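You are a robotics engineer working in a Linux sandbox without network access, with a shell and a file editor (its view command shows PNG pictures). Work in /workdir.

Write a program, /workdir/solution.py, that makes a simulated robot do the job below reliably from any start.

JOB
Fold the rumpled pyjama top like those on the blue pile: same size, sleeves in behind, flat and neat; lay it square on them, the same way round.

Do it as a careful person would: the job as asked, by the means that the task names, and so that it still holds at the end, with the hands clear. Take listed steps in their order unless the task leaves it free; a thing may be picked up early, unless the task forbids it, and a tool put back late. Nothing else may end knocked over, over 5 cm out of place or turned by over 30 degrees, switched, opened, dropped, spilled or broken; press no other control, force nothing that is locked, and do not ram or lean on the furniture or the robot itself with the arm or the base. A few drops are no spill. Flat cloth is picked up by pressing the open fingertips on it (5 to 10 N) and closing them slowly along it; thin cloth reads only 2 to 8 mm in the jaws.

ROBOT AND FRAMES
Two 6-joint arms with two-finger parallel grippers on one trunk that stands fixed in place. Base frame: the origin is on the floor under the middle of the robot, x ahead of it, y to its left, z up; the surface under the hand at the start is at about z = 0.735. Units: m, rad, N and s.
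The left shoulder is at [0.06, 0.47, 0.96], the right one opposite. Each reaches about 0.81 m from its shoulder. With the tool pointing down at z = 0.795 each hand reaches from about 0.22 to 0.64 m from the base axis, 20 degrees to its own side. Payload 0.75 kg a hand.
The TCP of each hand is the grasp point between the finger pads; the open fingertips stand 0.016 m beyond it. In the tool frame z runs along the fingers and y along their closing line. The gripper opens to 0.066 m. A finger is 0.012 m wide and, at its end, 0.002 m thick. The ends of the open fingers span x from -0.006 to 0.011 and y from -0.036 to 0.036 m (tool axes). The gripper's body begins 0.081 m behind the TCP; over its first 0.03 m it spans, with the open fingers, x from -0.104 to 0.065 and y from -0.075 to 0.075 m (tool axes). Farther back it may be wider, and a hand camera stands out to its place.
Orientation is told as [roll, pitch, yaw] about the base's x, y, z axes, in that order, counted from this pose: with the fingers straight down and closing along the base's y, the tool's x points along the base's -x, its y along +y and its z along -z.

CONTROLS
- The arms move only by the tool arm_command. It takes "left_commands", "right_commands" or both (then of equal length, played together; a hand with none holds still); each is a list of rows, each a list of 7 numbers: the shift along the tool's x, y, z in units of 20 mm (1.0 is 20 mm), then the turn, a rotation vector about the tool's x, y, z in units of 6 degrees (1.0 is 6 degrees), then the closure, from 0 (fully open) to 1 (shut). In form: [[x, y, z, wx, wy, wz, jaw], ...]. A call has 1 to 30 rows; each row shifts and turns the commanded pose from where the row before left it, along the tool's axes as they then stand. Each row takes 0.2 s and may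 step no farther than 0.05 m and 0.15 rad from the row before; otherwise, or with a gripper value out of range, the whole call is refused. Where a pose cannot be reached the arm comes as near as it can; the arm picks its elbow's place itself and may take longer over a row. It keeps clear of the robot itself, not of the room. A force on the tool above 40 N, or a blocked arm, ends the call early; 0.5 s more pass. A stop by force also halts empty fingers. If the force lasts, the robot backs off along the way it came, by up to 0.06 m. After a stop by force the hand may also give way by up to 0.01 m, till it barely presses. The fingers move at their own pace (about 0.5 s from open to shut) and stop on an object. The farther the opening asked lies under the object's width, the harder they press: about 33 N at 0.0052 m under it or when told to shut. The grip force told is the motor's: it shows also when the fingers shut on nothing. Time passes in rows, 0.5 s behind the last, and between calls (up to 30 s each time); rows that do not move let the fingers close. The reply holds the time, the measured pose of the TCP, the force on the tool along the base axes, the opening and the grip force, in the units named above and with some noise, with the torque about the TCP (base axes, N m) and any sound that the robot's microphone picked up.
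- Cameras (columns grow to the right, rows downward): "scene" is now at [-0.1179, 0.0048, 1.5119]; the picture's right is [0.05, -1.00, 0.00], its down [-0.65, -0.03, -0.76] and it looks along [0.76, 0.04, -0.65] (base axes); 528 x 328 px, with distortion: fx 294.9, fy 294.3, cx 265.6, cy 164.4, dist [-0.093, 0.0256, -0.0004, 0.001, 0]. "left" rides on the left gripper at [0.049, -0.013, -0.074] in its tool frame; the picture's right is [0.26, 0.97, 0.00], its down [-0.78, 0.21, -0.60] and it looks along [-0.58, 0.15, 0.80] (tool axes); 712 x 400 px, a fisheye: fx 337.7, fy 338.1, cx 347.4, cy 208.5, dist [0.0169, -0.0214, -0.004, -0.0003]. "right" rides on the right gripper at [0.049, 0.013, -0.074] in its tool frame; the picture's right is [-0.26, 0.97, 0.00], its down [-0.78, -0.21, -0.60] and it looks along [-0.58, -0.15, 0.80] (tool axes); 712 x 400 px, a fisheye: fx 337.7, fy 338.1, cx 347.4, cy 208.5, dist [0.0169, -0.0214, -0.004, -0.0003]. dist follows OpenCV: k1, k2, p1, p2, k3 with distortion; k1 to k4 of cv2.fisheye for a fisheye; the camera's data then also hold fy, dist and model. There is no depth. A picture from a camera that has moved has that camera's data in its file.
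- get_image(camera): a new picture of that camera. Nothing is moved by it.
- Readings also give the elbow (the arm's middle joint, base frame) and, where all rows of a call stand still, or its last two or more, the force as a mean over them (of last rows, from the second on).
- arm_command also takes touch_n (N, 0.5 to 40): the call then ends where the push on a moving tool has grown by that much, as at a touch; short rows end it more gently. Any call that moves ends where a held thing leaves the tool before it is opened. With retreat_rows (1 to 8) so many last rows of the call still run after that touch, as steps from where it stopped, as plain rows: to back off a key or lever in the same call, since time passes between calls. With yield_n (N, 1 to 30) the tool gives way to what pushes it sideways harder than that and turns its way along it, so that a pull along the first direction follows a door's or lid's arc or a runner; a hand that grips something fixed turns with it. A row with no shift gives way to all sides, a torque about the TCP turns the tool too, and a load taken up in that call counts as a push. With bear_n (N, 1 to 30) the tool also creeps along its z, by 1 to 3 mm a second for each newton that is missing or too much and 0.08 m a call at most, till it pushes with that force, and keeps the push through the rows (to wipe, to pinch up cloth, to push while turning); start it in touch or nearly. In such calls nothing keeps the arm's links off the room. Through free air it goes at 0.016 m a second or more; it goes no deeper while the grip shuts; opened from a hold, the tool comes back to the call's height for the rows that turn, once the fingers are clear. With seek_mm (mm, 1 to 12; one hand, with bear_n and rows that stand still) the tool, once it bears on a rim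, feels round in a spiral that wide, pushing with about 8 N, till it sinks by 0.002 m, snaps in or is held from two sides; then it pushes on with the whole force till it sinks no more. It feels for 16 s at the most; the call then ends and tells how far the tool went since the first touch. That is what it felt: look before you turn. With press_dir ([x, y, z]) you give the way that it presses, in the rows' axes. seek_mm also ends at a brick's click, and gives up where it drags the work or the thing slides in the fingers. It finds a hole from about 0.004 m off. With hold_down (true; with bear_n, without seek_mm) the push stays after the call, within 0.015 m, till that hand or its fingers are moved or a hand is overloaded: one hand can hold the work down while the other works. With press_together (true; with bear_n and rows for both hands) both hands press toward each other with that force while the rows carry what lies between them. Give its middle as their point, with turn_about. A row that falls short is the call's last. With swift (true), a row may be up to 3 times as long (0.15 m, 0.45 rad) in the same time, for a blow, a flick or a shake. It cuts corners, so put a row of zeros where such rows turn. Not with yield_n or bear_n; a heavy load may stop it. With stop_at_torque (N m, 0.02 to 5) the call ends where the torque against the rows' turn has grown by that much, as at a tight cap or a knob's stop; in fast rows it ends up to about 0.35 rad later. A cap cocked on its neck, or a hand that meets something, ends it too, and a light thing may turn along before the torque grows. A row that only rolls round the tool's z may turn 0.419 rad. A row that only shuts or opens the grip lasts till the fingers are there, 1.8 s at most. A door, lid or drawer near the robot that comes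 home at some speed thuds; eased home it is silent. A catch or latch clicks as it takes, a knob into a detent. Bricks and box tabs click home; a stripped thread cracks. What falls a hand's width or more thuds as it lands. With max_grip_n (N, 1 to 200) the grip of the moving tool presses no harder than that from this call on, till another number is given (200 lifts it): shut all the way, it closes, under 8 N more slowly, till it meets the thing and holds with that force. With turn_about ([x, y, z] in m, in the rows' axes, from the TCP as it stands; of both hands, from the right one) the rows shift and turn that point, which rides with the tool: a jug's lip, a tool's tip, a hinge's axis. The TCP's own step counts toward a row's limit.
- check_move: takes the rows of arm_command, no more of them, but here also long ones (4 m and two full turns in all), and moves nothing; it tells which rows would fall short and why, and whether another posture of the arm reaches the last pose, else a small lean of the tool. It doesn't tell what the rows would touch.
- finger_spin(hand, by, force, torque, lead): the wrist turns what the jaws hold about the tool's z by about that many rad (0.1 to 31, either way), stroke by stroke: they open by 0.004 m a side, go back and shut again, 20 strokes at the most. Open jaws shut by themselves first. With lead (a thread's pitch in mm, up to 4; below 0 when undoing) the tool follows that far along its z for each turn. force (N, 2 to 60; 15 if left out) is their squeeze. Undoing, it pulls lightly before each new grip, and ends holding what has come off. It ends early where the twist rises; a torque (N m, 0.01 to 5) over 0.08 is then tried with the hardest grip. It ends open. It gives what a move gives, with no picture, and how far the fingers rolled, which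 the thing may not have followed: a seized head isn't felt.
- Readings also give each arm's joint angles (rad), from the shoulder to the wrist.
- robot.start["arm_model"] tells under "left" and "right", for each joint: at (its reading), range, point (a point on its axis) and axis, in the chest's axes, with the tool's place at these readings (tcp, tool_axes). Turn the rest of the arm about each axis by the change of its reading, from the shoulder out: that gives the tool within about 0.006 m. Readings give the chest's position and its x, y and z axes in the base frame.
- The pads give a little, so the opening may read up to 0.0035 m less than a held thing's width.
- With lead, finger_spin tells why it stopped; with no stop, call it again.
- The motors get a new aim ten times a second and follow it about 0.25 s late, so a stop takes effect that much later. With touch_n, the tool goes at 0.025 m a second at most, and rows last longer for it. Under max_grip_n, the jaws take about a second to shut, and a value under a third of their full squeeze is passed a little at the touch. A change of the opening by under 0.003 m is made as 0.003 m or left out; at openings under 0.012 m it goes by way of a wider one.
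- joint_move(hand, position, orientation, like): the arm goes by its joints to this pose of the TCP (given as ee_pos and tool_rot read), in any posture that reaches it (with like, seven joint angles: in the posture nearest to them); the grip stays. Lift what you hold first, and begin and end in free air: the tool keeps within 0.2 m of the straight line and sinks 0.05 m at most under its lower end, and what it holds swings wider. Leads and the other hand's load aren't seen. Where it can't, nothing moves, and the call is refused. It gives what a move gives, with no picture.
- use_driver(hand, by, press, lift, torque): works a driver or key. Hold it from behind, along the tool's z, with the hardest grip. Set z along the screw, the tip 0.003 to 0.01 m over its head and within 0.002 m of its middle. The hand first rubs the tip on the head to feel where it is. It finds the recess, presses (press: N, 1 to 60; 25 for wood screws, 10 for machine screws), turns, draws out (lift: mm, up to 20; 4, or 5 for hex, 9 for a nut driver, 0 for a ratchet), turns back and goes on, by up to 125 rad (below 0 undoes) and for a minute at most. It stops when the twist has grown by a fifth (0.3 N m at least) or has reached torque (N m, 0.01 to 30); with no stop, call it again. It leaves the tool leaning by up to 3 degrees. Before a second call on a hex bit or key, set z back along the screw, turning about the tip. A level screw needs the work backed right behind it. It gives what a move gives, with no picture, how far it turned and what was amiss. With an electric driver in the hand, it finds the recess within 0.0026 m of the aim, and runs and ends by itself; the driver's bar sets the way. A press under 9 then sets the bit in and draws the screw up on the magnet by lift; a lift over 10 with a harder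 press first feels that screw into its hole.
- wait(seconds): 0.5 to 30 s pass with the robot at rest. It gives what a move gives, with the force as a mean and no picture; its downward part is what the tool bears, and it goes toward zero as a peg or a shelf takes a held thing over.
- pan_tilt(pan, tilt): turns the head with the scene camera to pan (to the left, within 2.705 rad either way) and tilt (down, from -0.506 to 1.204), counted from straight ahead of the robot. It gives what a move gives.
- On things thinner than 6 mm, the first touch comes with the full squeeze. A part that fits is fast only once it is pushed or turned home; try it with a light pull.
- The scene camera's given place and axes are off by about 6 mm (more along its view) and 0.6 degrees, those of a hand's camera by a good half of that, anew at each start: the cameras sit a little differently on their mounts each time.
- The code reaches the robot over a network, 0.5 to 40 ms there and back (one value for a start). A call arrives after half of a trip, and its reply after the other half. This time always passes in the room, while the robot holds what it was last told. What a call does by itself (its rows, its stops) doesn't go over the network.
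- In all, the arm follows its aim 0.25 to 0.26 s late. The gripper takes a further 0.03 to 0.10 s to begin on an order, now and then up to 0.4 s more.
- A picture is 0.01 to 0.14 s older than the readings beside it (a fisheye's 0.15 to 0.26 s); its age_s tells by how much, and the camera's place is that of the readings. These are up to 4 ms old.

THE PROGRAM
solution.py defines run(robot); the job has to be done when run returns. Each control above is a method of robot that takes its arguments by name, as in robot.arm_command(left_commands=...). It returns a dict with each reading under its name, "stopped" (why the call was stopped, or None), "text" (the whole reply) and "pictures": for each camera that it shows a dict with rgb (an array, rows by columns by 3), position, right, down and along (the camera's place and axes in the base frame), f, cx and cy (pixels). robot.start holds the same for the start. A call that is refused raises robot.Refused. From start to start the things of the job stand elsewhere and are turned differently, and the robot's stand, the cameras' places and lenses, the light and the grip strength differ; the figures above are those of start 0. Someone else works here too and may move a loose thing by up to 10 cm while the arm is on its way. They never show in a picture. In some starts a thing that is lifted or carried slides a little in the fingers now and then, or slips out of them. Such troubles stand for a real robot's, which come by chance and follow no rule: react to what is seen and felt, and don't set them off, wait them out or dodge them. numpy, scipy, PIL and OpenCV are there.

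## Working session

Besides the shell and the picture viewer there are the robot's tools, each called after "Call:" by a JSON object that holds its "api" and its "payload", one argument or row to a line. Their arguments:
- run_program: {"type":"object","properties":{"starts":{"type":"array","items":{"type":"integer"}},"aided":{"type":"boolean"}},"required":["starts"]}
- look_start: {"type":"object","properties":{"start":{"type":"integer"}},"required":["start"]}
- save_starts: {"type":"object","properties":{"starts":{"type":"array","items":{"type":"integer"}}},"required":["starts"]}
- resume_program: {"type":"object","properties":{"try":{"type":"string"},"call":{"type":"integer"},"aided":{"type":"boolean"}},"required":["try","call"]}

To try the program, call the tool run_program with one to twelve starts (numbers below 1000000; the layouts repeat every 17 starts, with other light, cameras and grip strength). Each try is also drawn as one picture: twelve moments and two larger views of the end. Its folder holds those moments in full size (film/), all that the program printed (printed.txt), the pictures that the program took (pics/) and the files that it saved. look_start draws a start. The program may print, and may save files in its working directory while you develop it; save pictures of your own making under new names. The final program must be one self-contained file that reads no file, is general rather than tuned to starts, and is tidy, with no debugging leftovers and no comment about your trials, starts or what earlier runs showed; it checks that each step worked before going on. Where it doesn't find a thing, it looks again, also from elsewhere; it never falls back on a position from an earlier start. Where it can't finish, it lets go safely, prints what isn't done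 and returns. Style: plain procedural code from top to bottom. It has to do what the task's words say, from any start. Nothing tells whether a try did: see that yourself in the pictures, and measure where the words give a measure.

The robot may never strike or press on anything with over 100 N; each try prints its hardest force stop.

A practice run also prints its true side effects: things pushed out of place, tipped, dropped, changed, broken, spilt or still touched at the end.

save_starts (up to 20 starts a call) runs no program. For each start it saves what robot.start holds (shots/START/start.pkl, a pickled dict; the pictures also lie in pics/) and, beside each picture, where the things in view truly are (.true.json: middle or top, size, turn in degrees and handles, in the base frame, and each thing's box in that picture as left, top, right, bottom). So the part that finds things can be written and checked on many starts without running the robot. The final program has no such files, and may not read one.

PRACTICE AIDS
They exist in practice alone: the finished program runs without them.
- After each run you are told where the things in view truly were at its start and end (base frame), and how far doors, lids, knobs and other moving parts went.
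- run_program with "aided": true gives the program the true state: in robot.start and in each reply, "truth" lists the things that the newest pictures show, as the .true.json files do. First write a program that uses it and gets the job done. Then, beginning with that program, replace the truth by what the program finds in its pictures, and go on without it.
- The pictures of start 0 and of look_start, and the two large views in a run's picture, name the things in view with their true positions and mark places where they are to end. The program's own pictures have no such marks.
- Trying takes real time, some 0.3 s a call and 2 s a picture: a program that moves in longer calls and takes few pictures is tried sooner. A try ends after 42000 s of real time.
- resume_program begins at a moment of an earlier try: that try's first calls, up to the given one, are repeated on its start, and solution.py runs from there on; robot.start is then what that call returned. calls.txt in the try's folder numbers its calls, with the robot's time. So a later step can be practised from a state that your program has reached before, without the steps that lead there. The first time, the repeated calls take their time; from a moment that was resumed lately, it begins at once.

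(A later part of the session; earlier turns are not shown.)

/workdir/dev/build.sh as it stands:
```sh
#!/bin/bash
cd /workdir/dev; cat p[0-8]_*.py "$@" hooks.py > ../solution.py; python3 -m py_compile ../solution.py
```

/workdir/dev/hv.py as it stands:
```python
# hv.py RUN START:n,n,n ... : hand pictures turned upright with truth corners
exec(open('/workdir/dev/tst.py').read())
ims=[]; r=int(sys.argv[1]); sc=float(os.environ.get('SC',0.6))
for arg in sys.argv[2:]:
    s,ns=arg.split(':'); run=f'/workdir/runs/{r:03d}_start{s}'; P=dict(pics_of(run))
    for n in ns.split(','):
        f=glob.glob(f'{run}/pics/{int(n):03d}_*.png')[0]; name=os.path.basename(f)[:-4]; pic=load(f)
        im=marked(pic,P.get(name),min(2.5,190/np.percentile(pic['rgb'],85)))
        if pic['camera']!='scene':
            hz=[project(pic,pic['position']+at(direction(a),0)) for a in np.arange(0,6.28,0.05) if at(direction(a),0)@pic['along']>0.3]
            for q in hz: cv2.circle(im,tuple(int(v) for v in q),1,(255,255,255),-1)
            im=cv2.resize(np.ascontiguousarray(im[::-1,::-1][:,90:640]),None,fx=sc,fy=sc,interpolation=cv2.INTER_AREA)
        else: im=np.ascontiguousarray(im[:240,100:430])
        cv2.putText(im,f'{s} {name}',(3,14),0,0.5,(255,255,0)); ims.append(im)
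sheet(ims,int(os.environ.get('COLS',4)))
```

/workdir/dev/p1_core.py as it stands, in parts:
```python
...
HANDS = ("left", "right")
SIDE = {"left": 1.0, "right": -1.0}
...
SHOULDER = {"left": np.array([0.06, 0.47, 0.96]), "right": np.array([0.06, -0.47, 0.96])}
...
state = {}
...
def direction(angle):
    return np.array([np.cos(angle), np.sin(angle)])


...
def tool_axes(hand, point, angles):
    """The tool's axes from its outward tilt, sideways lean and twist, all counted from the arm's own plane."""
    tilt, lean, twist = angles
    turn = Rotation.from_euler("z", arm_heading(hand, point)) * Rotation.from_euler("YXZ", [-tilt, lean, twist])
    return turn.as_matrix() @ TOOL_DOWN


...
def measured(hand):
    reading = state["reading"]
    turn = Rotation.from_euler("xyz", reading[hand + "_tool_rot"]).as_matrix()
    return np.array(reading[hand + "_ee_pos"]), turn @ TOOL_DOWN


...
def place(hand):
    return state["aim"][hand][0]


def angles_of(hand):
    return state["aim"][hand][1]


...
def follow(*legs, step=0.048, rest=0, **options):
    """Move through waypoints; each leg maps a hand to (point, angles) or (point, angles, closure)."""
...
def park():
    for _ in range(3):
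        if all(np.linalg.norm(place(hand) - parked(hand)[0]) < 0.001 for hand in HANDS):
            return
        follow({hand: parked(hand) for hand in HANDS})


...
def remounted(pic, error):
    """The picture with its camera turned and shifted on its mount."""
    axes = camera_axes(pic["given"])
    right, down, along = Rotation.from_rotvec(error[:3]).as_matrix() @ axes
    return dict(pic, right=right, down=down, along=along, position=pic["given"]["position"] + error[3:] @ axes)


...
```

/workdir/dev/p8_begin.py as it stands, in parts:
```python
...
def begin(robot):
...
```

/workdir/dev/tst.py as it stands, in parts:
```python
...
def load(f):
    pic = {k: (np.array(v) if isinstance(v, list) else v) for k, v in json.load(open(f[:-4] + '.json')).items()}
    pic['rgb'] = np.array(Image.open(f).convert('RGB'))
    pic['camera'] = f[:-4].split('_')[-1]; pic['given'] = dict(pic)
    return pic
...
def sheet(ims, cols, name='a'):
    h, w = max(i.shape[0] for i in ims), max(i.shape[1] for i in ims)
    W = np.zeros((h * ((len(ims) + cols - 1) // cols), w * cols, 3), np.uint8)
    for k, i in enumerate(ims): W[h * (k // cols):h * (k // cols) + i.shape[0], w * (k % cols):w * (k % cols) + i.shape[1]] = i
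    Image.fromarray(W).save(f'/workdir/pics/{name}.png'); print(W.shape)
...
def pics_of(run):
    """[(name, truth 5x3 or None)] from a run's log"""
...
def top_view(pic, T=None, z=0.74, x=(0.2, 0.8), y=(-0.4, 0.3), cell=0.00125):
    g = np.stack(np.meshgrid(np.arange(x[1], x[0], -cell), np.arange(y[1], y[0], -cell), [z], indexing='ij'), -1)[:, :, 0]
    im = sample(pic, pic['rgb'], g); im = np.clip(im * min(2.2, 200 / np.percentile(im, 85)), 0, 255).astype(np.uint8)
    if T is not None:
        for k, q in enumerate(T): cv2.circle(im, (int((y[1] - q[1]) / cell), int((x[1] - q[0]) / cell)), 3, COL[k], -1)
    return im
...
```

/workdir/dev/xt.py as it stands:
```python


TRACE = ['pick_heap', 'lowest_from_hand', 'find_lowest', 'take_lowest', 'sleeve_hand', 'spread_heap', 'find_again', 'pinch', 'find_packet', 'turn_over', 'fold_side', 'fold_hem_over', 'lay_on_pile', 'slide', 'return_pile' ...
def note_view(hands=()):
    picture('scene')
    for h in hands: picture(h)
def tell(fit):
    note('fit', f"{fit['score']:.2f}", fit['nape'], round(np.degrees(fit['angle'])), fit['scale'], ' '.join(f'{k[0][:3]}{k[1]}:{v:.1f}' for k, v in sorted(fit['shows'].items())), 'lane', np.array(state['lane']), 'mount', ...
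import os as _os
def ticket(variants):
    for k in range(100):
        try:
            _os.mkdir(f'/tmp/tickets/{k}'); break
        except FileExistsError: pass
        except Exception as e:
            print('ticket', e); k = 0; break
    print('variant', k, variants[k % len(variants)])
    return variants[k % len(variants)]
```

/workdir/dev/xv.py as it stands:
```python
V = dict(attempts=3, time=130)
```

```bash
cd /workdir/dev; python3 - <<'E'
exec(open('/workdir/dev/tst.py').read())
run='/workdir/runs/030_start1'; st=pickle.load(open(run+'/state.pkl','rb')); P=dict(pics_of(run)); ims=[]
for n,z,x,y in ((177,0.74,(0.24,0.56),(-0.3,0.18)),(194,0.745,(0.24,0.56),(-0.3,0.18)),(206,0.745,(0.24,0.56),(-0.25,0.23)),(224,0.79,(0.22,0.54),(-0.15,0.33)),(231,0.79,(0.38,0.70),(0.15,0.63))):
    ims.append(top_view(remounted(load(f'{run}/pics/{n}_scene.png'),st['mount']),P[f'{n}_scene'],x=x,y=y,cell=0.0009,z=z))
for n in ('188_scene','217_scene','220_scene','208_left','209_right','213_left','214_right'):
    p=load(f'{run}/pics/{n}.png'); im=np.clip(p['rgb']*min(2.2,205/np.percentile(p['rgb'],85)),0,255).astype(np.uint8)
    ims.append(cv2.resize(im[40:218,130:397],(533,355),interpolation=cv2.INTER_CUBIC) if 'scene' in n else cv2.resize(np.ascontiguousarray(im[::-1,::-1][:,56:656]),(533,355)))
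sheet(ims,3)
E
awk '$1>=222 && $1<=296' ../runs/030_start1/log.txt | grep -v -E "pic \[|pile \{" | cut -c1-250
```

```text
(1424, 1602, 3)
 222.7  4243   #152 14  l[0.235 0.501 1.017] e[ -5.   1. -13.] F[ 3. -2. -8.] w64.1 q4=0.0 r[ 0.241 -0.493  1.018] e[  1.   7. -12.] F[ 3.  1. -7.] w65.8 q4=0.0
 222.7  4244 fit 0.96 [ 0.369 -0.265] -90 [0.981 1.011] hem-1:1.0 hem1:0.9 nec-1:1.0 nec1:1.0 sho-1:1.0 sho1:1.0 sid-1:1.0 sid1:1.0 lane [-0.276  0.301] mount [ 0.007  0.007 -0.003 -0.002  0.002 -0.001]
 222.7  4244 widths [0.18  0.178 0.184 0.182 0.176]
 227.8  4248   #154 19  l[0.437 0.145 0.798] e[ 1. -2.  2.] F[ 3. -3.  6.] w51.2 q4=0.1 r[0.293 0.149 0.796] e[4. 8. 1.] F[-1. -1.  4.] w51.5 q4=-0.3
 227.8  4249 < find_again (<pic>, {pic:<pic>, mask:<(380, 581)>, print:<(380, 581)>, hidden:<(380, 581)>, z:0.738}, [0.434 0.145]) -> [ 0.003 -0.001]
 227.8  4249 < find_again (<pic>, {pic:<pic>, mask:<(380, 581)>, print:<(380, 581)>, hidden:<(380, 581)>, z:0.738}, [0.293 0.145]) -> [0.011 0.001]
 229.0  4251   #157 2  l[0.438 0.144 0.768] e[-0. -3.  3.] F[ 4. -3.  4.] w51.2 q4=0.1 r[0.299 0.143 0.768] e[3. 8. 2.] F[1. 4. 4.] w51.5 q4=-0.3
 232.2  4305   #158 11  l[0.437 0.143 0.755] e[-2. -4. -8.] F[ 2. -1. 13.] w6.7 q4=0.1 r[0.306 0.148 0.759] e[10. 13. -5.] F[ -5. -19.  12.] w3.9 q4=-0.3
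 232.2  4305 < pinch ({left:{spot:[0.434 0.141], yaw:-0.003, lean:[-0.  -0.1], out:[0.003 1.   ], dip:0.100, cost:0.000, inner:[0.434 0.12 ], offset:[ 0.003 -0.001]}, righ -> True
 235.6  4369   #159 14  l[0.433 0.017 0.888] e[-5.  6. -2.] F[-9. 14. -1.] w6.2 q4=0.0 r[0.32  0.027 0.865] e[ -3.  11. -25.] F[ 3. 17. -3.] w3.6 q4=-0.1
 235.6  4371 < find_again (<pic>, {pic:<pic>, mask:<(380, 581)>, print:<(380, 581)>, hidden:<(380, 581)>, z:0.738}, [ 0.369 -0.245], [0.  0.1], 70) -> [0.005 0.119]
 235.6  4371 drawn [0.005 0.119] {'left': array([ 0.454, -0.098]), 'right': array([ 0.322, -0.106])}
 238.1  4424   #161 9  l[ 0.445 -0.094  0.772] e[-6.  4. -1.] F[-12.  17.   6.] w6.2 q4=-0.0 r[ 0.327 -0.107  0.772] e[ 6. 14. -2.] F[1. 2. 5.] w3.6 q4=-0.0
 238.9  4445   #162 1  l[ 0.449 -0.101  0.772] e[-9.  2. -2.] F[-16.  22.   5.] w6.2 q4=-0.0 r[ 0.319 -0.122  0.762] e[  5.  13. -13.] F[ 7. 10. -4.] w3.9 q4=-0.0
 240.6  4487   #166 5  l[ 0.451 -0.139  0.771] e[-7.  3. -3.] F[-10.  16.   5.] w16.2 q4=-0.0 r[ 0.3   -0.16   0.759] e[  5.  10. -16.] F[ 7.  9. -7.] w15.7 q4=-0.0
 241.8  4507   #167 3  l[ 0.448 -0.136  0.836] e[ -9.   7. -38.] F[-1.  1. -7.] w16.2 q4=-0.0 r[ 0.298 -0.165  0.854] e[  3.   5. -21.] F[ 0. -1. -8.] w15.7 q4=-0.0
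 241.8  4507 < fold_hem_over ({pic:<pic>, mask:<(380, 581)>, print:<(380, 581)>, hidden:<(380, 581)>, z:0.738}, {nape:[ 0.369 -0.265], angle:-1.574, scale:[0.981 1.011], score:0.9 -> True
 245.4  4523   #168 15  l[0.231 0.499 1.018] e[ -9.  -1. -12.] F[ 2. -2. -7.] w66.1 q4=0.0 r[ 0.242 -0.49   1.013] e[  2.  10. -17.] F[ 3.  2. -7.] w63.8 q4=0.0
 245.4  4524 < find_packet (<(380, 581)>, -1.574) -> {centre:[ 0.375 -0.093], angle:-1.696, size:[0.215 0.205], fill:0.962}
 249.7  4531   #170 16  r[ 0.38  -0.079  0.77 ] e[ 5. 12. -3.] F[-3. -4.  4.] w63.8 q4=-0.0
 249.7  4532 bare 0 1350
 254.9  4629   #172 23  r[ 0.451 -0.126  0.761] e[  6.  24. -12.] F[-9. -2. 18.] w65.2 q4=0.0
 256.1  4650   #173 3  r[ 0.448 -0.14   0.83 ] e[ -3. -13. -41.] F[-1.  0. -7.] w66.1 q4=0.0
 256.1  4650 < slide (right, {centre:[ 0.375 -0.093], angle:-1.696, size:[0.215 0.205], fill:0.962}, 0.745, {centre:[ 0.43 -0.14], angle:3.192}) -> True
 258.6  4654   #174 10  l[0.231 0.5   1.018] e[ -9.  -0. -12.] F[ 3. -1. -8.] w66.1 q4=0.0 r[ 0.243 -0.499  1.022] e[ 3.  1. -8.] F[ 6. -1.  1.] w66.1 q4=-0.0
 258.6  4655 < find_packet (<(380, 581)>, 3.192) -> {centre:[ 0.429 -0.13 ], angle:3.157, size:[0.231 0.191], fill:0.959}
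 261.7  4657   #176 10  l[0.518 0.406 0.805] e[-4. -0.  0.] F[4. 1. 4.] w66.1 q4=0.0
 261.7  4657 bare 0 1282
 267.1  4666   #178 24  l[0.388 0.093 0.787] e[  7.   4. -18.] F[-4. 12. 13.] w65.5 q4=-0.0
 268.3  4669   #179 3  l[0.376 0.092 0.86 ] e[-12.  -1. -37.] F[-2.  2. -7.] w66.1 q4=-0.0
 268.3  4669 < slide (left, {score:1.343, centre:[0.52  0.408], angle:-0.113}, 0.777, {centre:[0.385 0.105], angle:0.000}) -> True
 270.8  4671   #180 10  l[0.238 0.49  1.024] e[ -2. -10.  -6.] F[ 5. -0. -1.] w66.1 q4=-0.0 r[ 0.242 -0.501  1.022] e[ 2. -1. -8.] F[7. 1. 2.] w66.1 q4=-0.0
 270.8  4671 < find_packet (<(380, 581)>, 3.157) -> {centre:[ 0.429 -0.13 ], angle:3.139, size:[0.231 0.192], fill:0.959}
 275.3  4674   #182 17  l[ 0.323 -0.059  0.781] e[-12.  -4. -14.] F[ 1. -3.  4.] w63.0 q4=-0.2 r[ 0.349 -0.212  0.785] e[  2.  -8. -11.] F[3. 1. 6.] w63.0 q4=-0.4
 275.3  4675 < find_again (<pic>, {pic:<pic>, mask:<(380, 581)>, print:<(380, 581)>, hidden:<(380, 581)>, z:0.743}, [ 0.339 -0.058]) -> [0.007 0.01 ]
 275.3  4676 < find_again (<pic>, {pic:<pic>, mask:<(380, 581)>, print:<(380, 581)>, hidden:<(380, 581)>, z:0.743}, [ 0.351 -0.202]) -> [ 0.004 -0.009]
 276.6  4685   #185 2  l[ 0.34  -0.046  0.768] e[-14.  -5. -19.] F[ 3. -9.  3.] w63.0 q4=-0.2 r[ 0.35  -0.213  0.772] e[  1.  -7. -11.] F[1. 3. 5.] w63.0 q4=-0.4
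 279.8  4739   #186 13  l[ 0.349 -0.05   0.758] e[ -6.  -8. -21.] F[ 1. -5. 12.] w7.3 q4=-0.3 r[ 0.356 -0.212  0.755] e[  6.  -6. -20.] F[-4. -5. 17.] w7.0 q4=-0.4
 279.8  4739 < pinch ({left:{spot:[ 0.353 -0.052], yaw:1.568, lean:[ 0.26  -0.001], out:[-1.     0.002], dip:0.260, cost:0.000, inner:[ 0.37  -0.058], offset:[0.007 0.01 ] -> True
 282.4  4788   #190 9  l[ 0.421 -0.057  0.98 ] e[ -4. -12. -36.] F[ 12. -22.   2.] w5.3 q4=-0.2 r[ 0.444 -0.217  1.001] e[  8.  -4. -17.] F[-5. -3. -6.] w5.3 q4=-0.2
 285.4  4832   #191 12  l[0.287 0.172 1.015] e[  0. -12.  -5.] F[  8. -11.   2.] w5.0 q4=0.0 r[0.287 0.005 1.014] e[15. -4. -7.] F[-10. -21.  -8.] w5.3 q4=0.0
 288.6  4895   #193 13  l[0.427 0.177 0.812] e[-12.  -7.  -1.] F[-11.   7.   5.] w5.3 q4=0.0 r[ 0.427 -0.001  0.804] e[ 4. -9. -8.] F[-14. -17.   4.] w5.3 q4=0.0
 289.9  4924   #194 1  l[0.44  0.182 0.811] e[-11.  -9.  -2.] F[-13.   8.   3.] w5.3 q4=0.0 r[0.427 0.007 0.81 ] e[  8. -10. -11.] F[-17. -21.   1.] w3.4 q4=0.0
 291.6  4956   #196 5  l[0.481 0.185 0.808] e[-10.  -6.  -5.] F[-15.   9.   1.] w16.2 q4=0.0 r[0.465 0.006 0.808] e[  5. -11. -13.] F[-17. -19.   2.] w15.4 q4=0.0
 292.7  4974   #197 3  l[0.484 0.184 0.887] e[ -7.  -6. -26.] F[-2.  1. -7.] w16.2 q4=0.0 r[0.468 0.007 0.879] e[  8.  -9. -42.] F[ 6.  8. -4.] w15.4 q4=0.0
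 292.7  4974 < lay_on_pile ({pic:<pic>, mask:<(380, 581)>, print:<(380, 581)>, hidden:<(380, 581)>, z:0.743}, {centre:[ 0.429 -0.13 ], angle:3.139, size:[0.231 0.192], fill:0.95 -> True
```

View /workdir/pics/a.png

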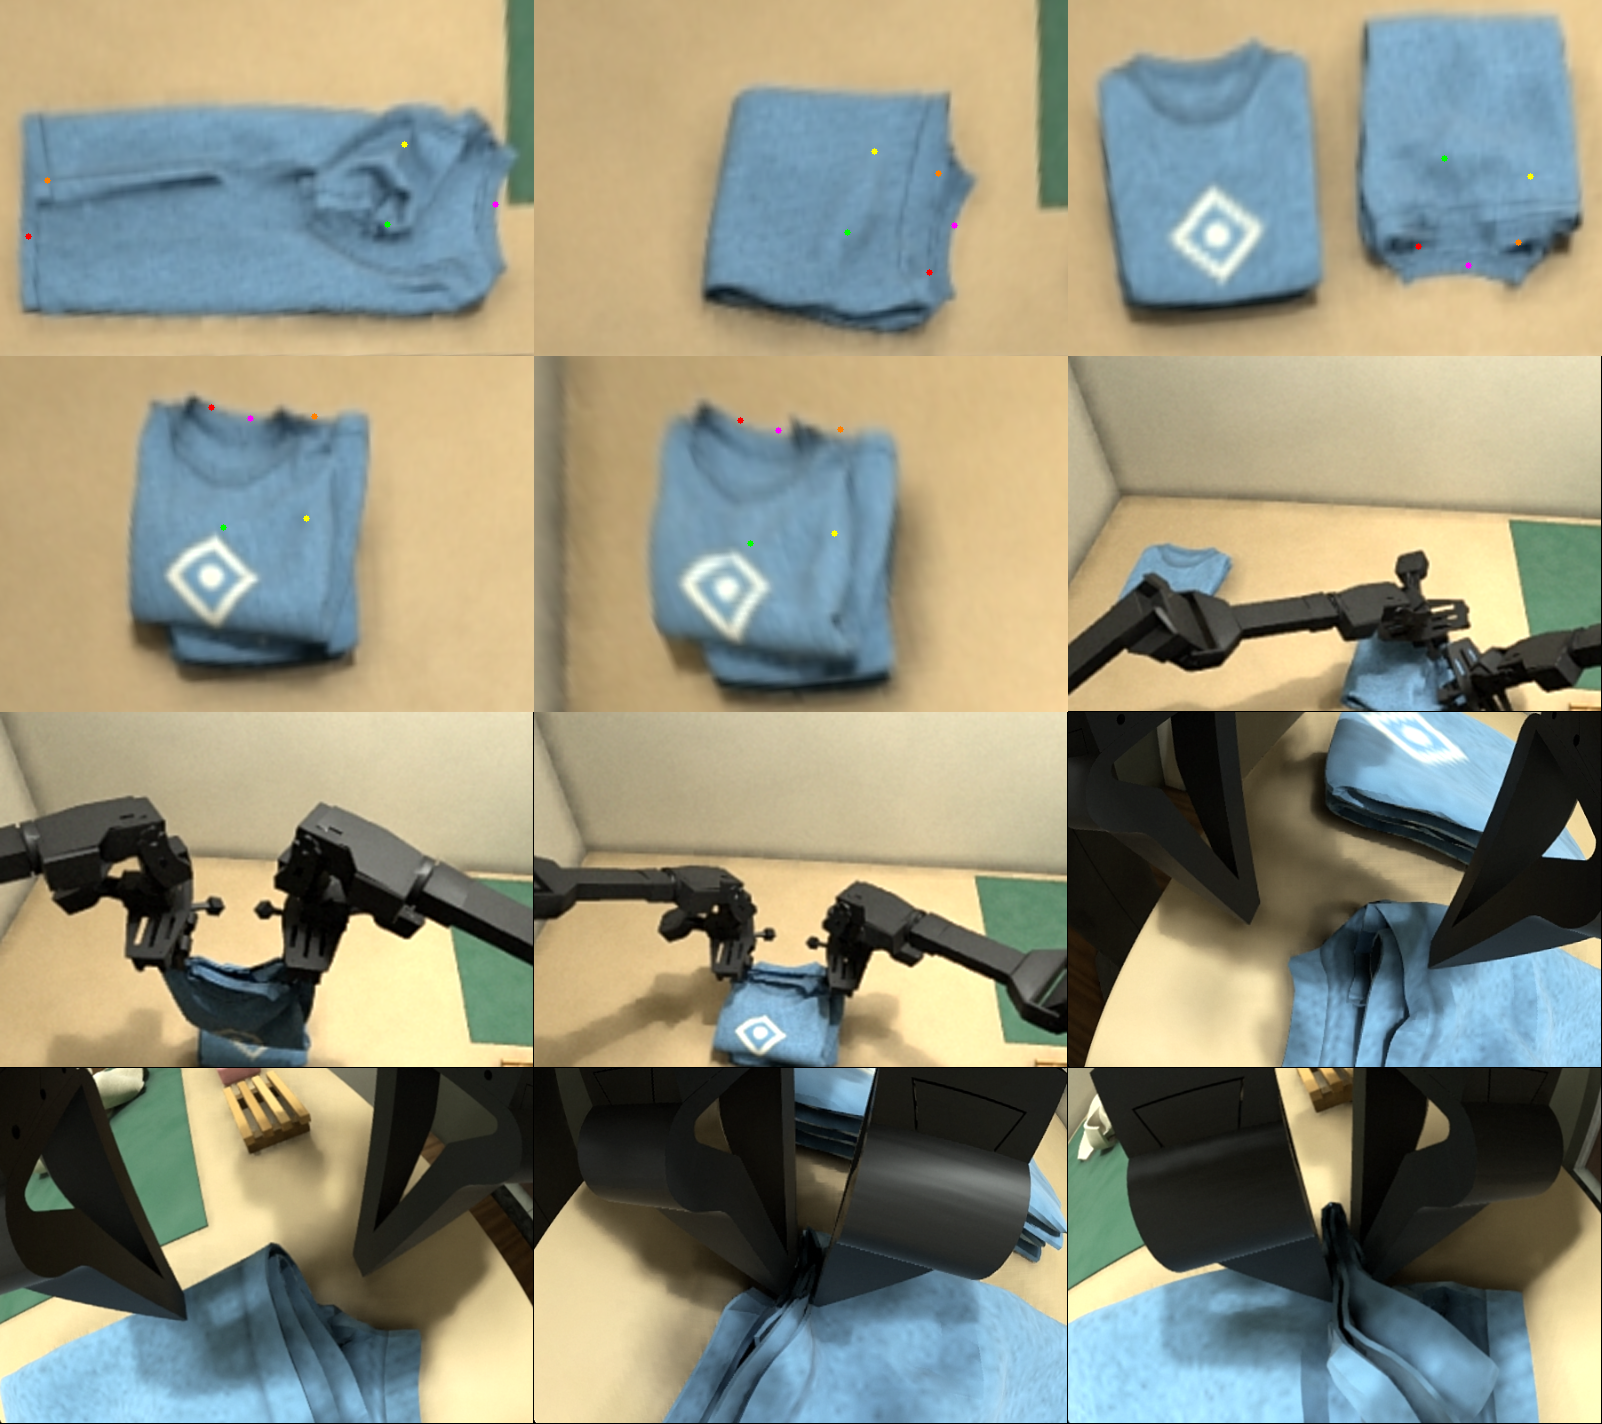

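```bash
cd /workdir/dev; for r in 030_start1:222:297 030_start9:133:157 028_start0:197:235; do IFS=: read a b c <<< "$r"; echo $a; awk -v b=$b -v c=$c '$1>=b && $1<=c' ../runs/$a/log.txt | grep -E "_scene" | sed -E 's/ +[0-9]+ +#[0-9]+ pic//; s/, 0\.[789][0-9]*\]/]/g' | cut -c1-190; done; C="(0.40,-0.06)" H=85 python3 two.py 30:1:185,188,189,190 30:9:101,102,103,107 30:1:171,172,173,177 28:0:160,161,162,166
```

```text
030_start1
 222.7 ['177_scene'] [[0.347, 0.154], [0.398, 0.137], [0.358, -0.169], [0.43, -0.184]] [0.376, -0.266] 0.51 pile (0.54, 0.405, 0.766, -4.0) (0.55, 0.404, 0.745, -7.0)
 235.6 ['185_scene'] [[0.355, 0.04], [0.396, 0.022], [0.365, -0.048], [0.438, -0.07]] [0.378, -0.149] 0.29 pile (0.54, 0.405, 0.766, -4.0) (0.55, 0.404, 0.745, -7.0)
 238.9 ['188_scene'] [[0.334, -0.133], [0.407, -0.103], [0.367, -0.073], [0.438, -0.093]] [0.372, -0.165] 0.26 pile
 245.4 ['194_scene'] [[0.315, -0.176], [0.404, -0.184], [0.351, -0.102], [0.424, -0.126]] [0.357, -0.198] 0.27 pile (0.54, 0.405, 0.766, -4.0) (0.55, 0.404, 0.745, -7.0)
 249.7 ['196_scene'] [[0.315, -0.176], [0.404, -0.184], [0.35, -0.1], [0.424, -0.126]] [0.357, -0.198] 0.27 pile (0.54, 0.405, 0.766, -4.0) (0.55, 0.404, 0.745, -7.0)
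 258.6 ['200_scene'] [[0.338, -0.085], [0.342, -0.175], [0.417, -0.109], [0.401, -0.186]] [0.321, -0.13] 0.27 pile (0.54, 0.405, 0.766, -4.0) (0.55, 0.404, 0.745, -7.0)
 261.7 ['202_scene'] [[0.338, -0.085], [0.342, -0.175], [0.417, -0.109], [0.401, -0.186]] [0.321, -0.13] 0.27 pile (0.54, 0.405, 0.766, -4.0) (0.55, 0.404, 0.745, -7.0)
 270.8 ['206_scene'] [[0.338, -0.085], [0.342, -0.175], [0.417, -0.109], [0.401, -0.186]] [0.321, -0.13] 0.27 pile
 279.8 ['212_scene'] [[0.339, -0.086], [0.34, -0.177], [0.403, -0.111], [0.387, -0.185]] [0.322, -0.127] 0.24 pile (0.396, 0.093, 0.766, 6.0) (0.408, 0.102, 0.745, 3.0)
 285.4 ['217_scene'] [[0.284, 0.136, 1.018], [0.274, 0.044, 1.013], [0.294, 0.121], [0.284, 0.039]] [0.259, 0.098, 1.005] 0.1 pile (0.396, 0.093, 0.766, 6.0) (0.408, 0.102, 0.745, 3.0)
 289.9 ['220_scene'] [[0.436, 0.149], [0.42, 0.046], [0.373, 0.125], [0.375, 0.051]] [0.419, 0.106] 0.22 pile (0.398, 0.097, 0.766, 4.0) (0.41, 0.103, 0.745, 1.0)
 296.1 ['224_scene'] [[0.494, 0.14], [0.486, 0.047], [0.386, 0.129], [0.394, 0.054]] [0.484, 0.105] 0.27 pile
 296.1 ['225_scene'] [[0.494, 0.14], [0.486, 0.047], [0.386, 0.129], [0.394, 0.054]] [0.484, 0.105] 0.27 pile
030_start9
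 133.2 ['107_scene'] [[0.328, 0.161], [0.464, 0.142], [0.396, -0.133], [0.445, -0.173]] [0.371, -0.247] 0.5 pile (0.516, 0.431, 0.766, -13.0) (0.525, 0.43, 0.745, -15.0)
 146.2 ['116_scene'] [[0.336, 0.006], [0.445, 0.01], [0.389, -0.016], [0.435, -0.067]] [0.366, -0.146] 0.34 pile (0.516, 0.431, 0.766, -13.0)
 149.6 ['119_scene'] [[0.279, -0.111], [0.433, -0.113], [0.388, -0.044], [0.433, -0.086]] [0.361, -0.161] 0.31 pile
 156.1 ['125_scene'] [[0.273, -0.117], [0.429, -0.152], [0.392, -0.06], [0.43, -0.107]] [0.352, -0.175] 0.32 pile (0.516, 0.431, 0.766, -13.0) (0.525, 0.43, 0.745, -15.0)
 156.1 ['126_scene'] [[0.273, -0.117], [0.429, -0.152], [0.392, -0.06], [0.43, -0.107]] [0.352, -0.175] 0.32 pile (0.516, 0.431, 0.766, -13.0) (0.525, 0.43, 0.745, -15.0)
028_start0
 197.9 ['166_scene'] [[0.329, 0.173], [0.398, 0.17], [0.364, -0.143], [0.441, -0.163]] [0.396, -0.25] 0.53 pile (0.391, 0.321, 0.766, -3.0) (0.401, 0.321, 0.745, -5.0)
 211.0 ['175_scene'] [[0.337, 0.039], [0.383, 0.035], [0.374, -0.03], [0.451, -0.053]] [0.402, -0.138] 0.33 pile (0.391, 0.321, 0.766, -3.0) (0.401, 0.321, 0.745, -5.0)
 214.4 ['178_scene'] [[0.344, -0.112], [0.43, -0.103], [0.38, -0.043], [0.455, -0.071]] [0.398, -0.15] 0.29 pile (0.391, 0.321, 0.766, -3.0) (0.401, 0.321, 0.745, -5.0)
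 220.8 ['184_scene'] [[0.34, -0.132], [0.428, -0.15], [0.388, -0.067], [0.457, -0.106]] [0.39, -0.176] 0.29 pile (0.391, 0.321, 0.766, -3.0) (0.401, 0.321, 0.745, -5.0)
 225.1 ['186_scene'] [[0.34, -0.132], [0.427, -0.15], [0.388, -0.068], [0.457, -0.106]] [0.39, -0.176] 0.29 pile (0.391, 0.321, 0.766, -3.0) (0.401, 0.321, 0.745, -5.0)
 233.8 ['190_scene'] [[0.323, -0.082], [0.318, -0.171], [0.394, -0.116], [0.366, -0.192]] [0.286, -0.137] 0.29 pile (0.391, 0.321, 0.766, -3.0) (0.401, 0.321, 0.745, -5.0)
(992, 1600, 3)
```

View /workdir/pics/a.png

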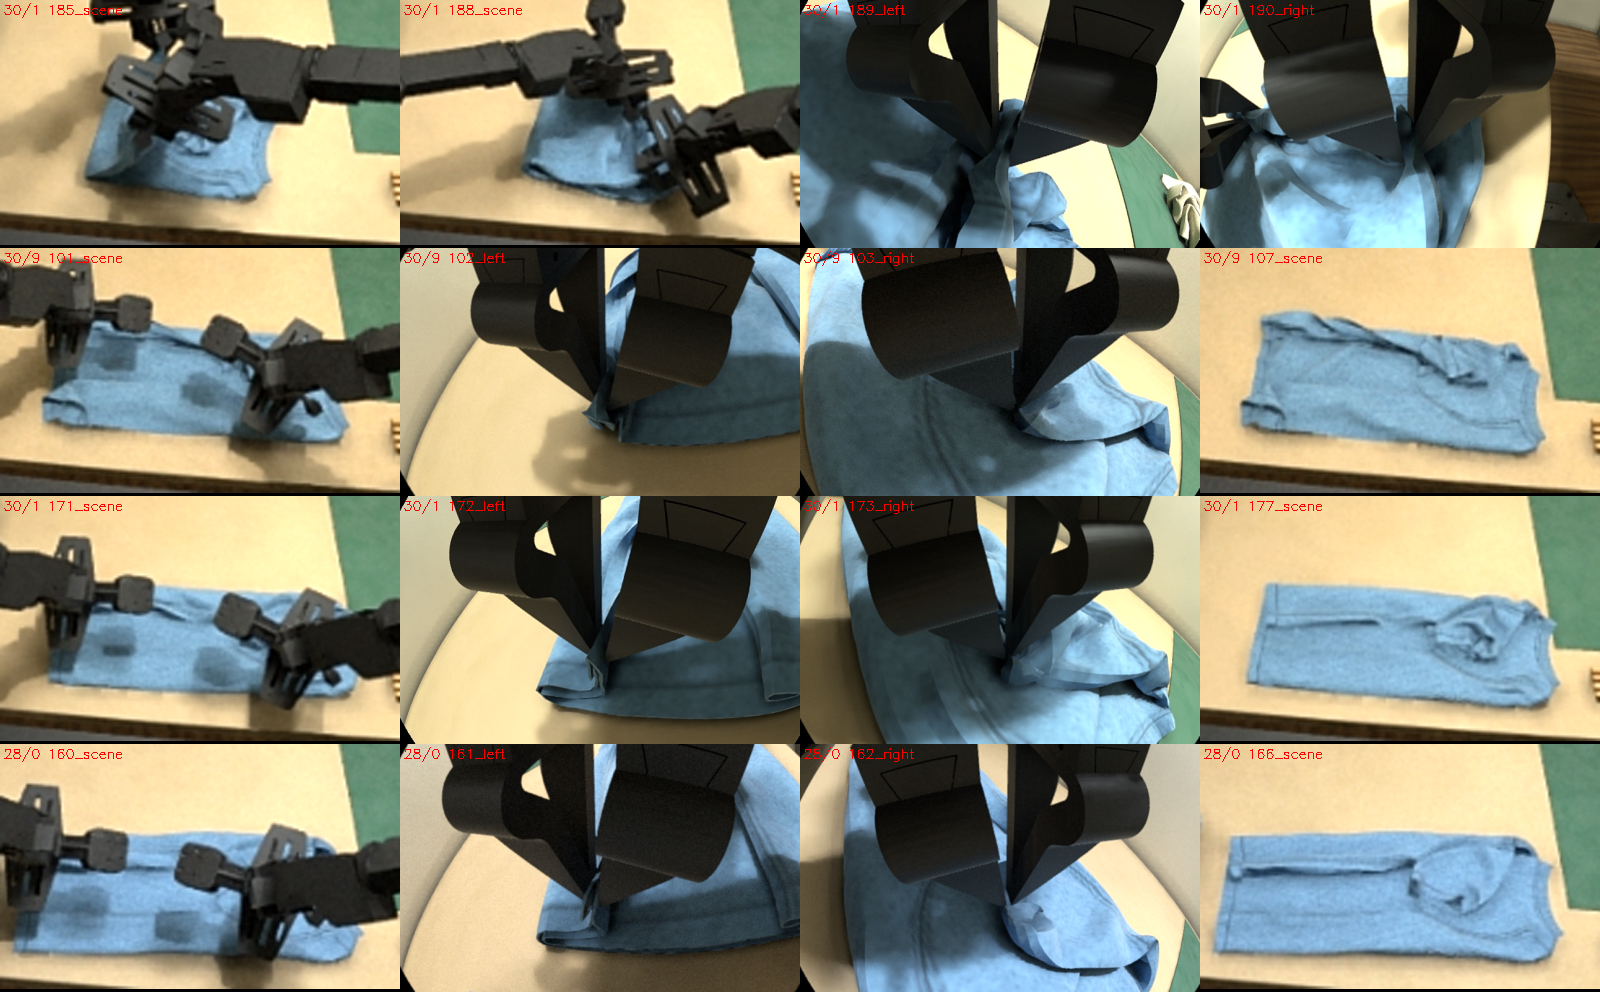

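```bash
cd /workdir/dev
cat > x12.py <<'E'
def run(robot):
    begin(robot); rng = np.random.default_rng(1); data = []
    spy = state['robot']; orig = spy.robot.arm_command
    park()
    for k in range(70):
        leg = {}
        for h in HANDS:
            if k % 3 == 0:
                p = np.array([rng.uniform(0.3, 0.55), SIDE[h] * rng.uniform(0.16, 0.3), rng.uniform(0.86, 0.98)])
                if k % 2: p[:2] = SHOULDER[h][:2] + rng.uniform(0.5, 0.62) * direction(-SIDE[h] * rng.uniform(0.2, 0.55))
                a = np.array([rng.uniform(-0.1, 0.5), rng.uniform(-0.3, 0.3), rng.uniform(-0.9, 0.9)])
            else:
                p = place(h) + rng.normal(0, 0.012, 3); p[2] = max(p[2], 0.85); a = angles_of(h) + rng.normal(0, 0.04, 3)
            leg[h] = (p, a)
        before = {h: (place(h).copy(), angles_of(h).copy()) for h in HANDS}
        paths = {}
        global play
        _play = play
        def rec(p, **o): paths.update(p); return _play(p, **o)
        play = rec
        ok = follow(leg, rest=int(k % 5 == 0) * 3); play = _play
        data.append({h: dict(ok=ok, rest=k % 5 == 0, path=[(before[h][0], tool_axes(h, *before[h]))] + [(q[0], tool_axes(h, q[0], q[1])) for q in paths[h]], meas=measured(h), q=state['reading'][h + '_joint angles']) for h in HANDS})
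    _pickle.dump(data, open('data.pkl', 'wb'))
E
./build.sh xt.py xv.py x12.py
```

```text
(no output)
```

Call:
{"api": "run_program", "payload": {
  "starts": [1,4,6,9],
  "aided": true
}}

```text
start 1: the program ran to its end; ended at 99 s after 71 calls; force stops 0; side effects: none; picture: runs/031_start1/film.png
truly, at the start (base frame, m): rumpled pyjama top middle [0.464, 0.088, 0.757], its own corners (two of the hem, then the upper outer ends) [[0.418, 0.057, 0.738], [0.467, 0.095, 0.737], [0.507, 0.032, 0.736], [0.402, 0.195, 0.737]], the middle of its top edge [0.504, 0.13, 0.737], 22% lying open; slatted drainer middle [0.32, -0.355, 0.744], turned 0.0 degrees; folded pyjama top middle [0.54, 0.405, 0.766], turned -94.0 degrees; folded pyjama top middle [0.55, 0.404, 0.745], turned -97.0 degrees; pink soap middle [0.32, -0.47, 0.747], turned 0.0 degrees
truly, at the end (base frame, m): rumpled pyjama top middle [0.464, 0.088, 0.757], its own corners (two of the hem, then the upper outer ends) [[0.418, 0.057, 0.738], [0.467, 0.095, 0.737], [0.507, 0.032, 0.736], [0.402, 0.195, 0.737]], the middle of its top edge [0.504, 0.13, 0.737], 22% lying open; folded pyjama top middle [0.54, 0.405, 0.766], turned -94.0 degrees; folded pyjama top middle [0.55, 0.404, 0.745], turned -97.0 degrees; slatted drainer middle [0.32, -0.355, 0.744], turned 0.0 degrees

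start 4: the program ran to its end; ended at 100 s after 71 calls; force stops 0; side effects: none; picture: runs/031_start4/film.png
truly, at the start (base frame, m): rumpled pyjama top middle [0.501, 0.026, 0.757], its own corners (two of the hem, then the upper outer ends) [[0.445, 0.025, 0.738], [0.507, 0.03, 0.737], [0.506, -0.044, 0.736], [0.506, 0.149, 0.737]], the middle of its top edge [0.557, 0.04, 0.737], 22% lying open; slatted drainer middle [0.37, -0.305, 0.744], turned 0.0 degrees; folded pyjama top middle [0.461, 0.381, 0.766], turned -104.0 degrees; folded pyjama top middle [0.471, 0.38, 0.745], turned -107.0 degrees; pink soap middle [0.37, -0.42, 0.747], turned 0.0 degrees
truly, at the end (base frame, m): rumpled pyjama top middle [0.501, 0.026, 0.757], its own corners (two of the hem, then the upper outer ends) [[0.445, 0.025, 0.738], [0.507, 0.03, 0.737], [0.506, -0.044, 0.736], [0.506, 0.149, 0.737]], the middle of its top edge [0.557, 0.04, 0.737], 22% lying open; folded pyjama top middle [0.461, 0.381, 0.766], turned -104.0 degrees; folded pyjama top middle [0.471, 0.38, 0.745], turned -107.0 degrees; slatted drainer middle [0.37, -0.305, 0.744], turned 0.0 degrees; pink soap middle [0.37, -0.42, 0.747], turned 0.0 degrees

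start 6: the program ran to its end; ended at 98 s after 71 calls; force stops 0; side effects: none; picture: runs/031_start6/film.png
truly, at the start (base frame, m): rumpled pyjama top middle [0.449, 0.0, 0.757], its own corners (two of the hem, then the upper outer ends) [[0.399, -0.024, 0.738], [0.453, 0.006, 0.737], [0.483, -0.062, 0.736], [0.403, 0.114, 0.737]], the middle of its top edge [0.494, 0.036, 0.737], 22% lying open; slatted drainer middle [0.32, -0.355, 0.744], turned 0.0 degrees; pink soap middle [0.32, -0.47, 0.747], turned 0.0 degrees; folded pyjama top middle [0.535, 0.391, 0.766], turned -96.0 degrees; folded pyjama top middle [0.545, 0.388, 0.745], turned -99.0 degrees
truly, at the end (base frame, m): rumpled pyjama top middle [0.449, 0.0, 0.757], its own corners (two of the hem, then the upper outer ends) [[0.399, -0.024, 0.738], [0.453, 0.006, 0.737], [0.483, -0.062, 0.736], [0.403, 0.114, 0.737]], the middle of its top edge [0.494, 0.036, 0.737], 22% lying open; folded pyjama top middle [0.535, 0.391, 0.766], turned -96.0 degrees; folded pyjama top middle [0.545, 0.388, 0.745], turned -99.0 degrees; slatted drainer middle [0.32, -0.355, 0.744], turned 0.0 degrees

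start 9: the program ran to its end; ended at 99 s after 71 calls; force stops 0; side effects: none; picture: runs/031_start9/film.png
truly, at the start (base frame, m): rumpled pyjama top middle [0.492, -0.029, 0.757], its own corners (two of the hem, then the upper outer ends) [[0.437, -0.039, 0.738], [0.498, -0.025, 0.737], [0.509, -0.098, 0.736], [0.478, 0.093, 0.737]], the middle of its top edge [0.545, -0.007, 0.737], 22% lying open; slatted drainer middle [0.32, -0.355, 0.744], turned 0.0 degrees; folded pyjama top middle [0.516, 0.431, 0.766], turned -103.0 degrees; folded pyjama top middle [0.525, 0.43, 0.745], turned -105.0 degrees; pink soap middle [0.32, -0.47, 0.747], turned 0.0 degrees
truly, at the end (base frame, m): rumpled pyjama top middle [0.492, -0.029, 0.757], its own corners (two of the hem, then the upper outer ends) [[0.437, -0.039, 0.738], [0.498, -0.025, 0.737], [0.509, -0.098, 0.736], [0.478, 0.093, 0.737]], the middle of its top edge [0.545, -0.007, 0.737], 22% lying open; folded pyjama top middle [0.516, 0.431, 0.766], turned -103.0 degrees; folded pyjama top middle [0.525, 0.43, 0.745], turned -105.0 degrees; slatted drainer middle [0.32, -0.355, 0.744], turned 0.0 degrees
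```

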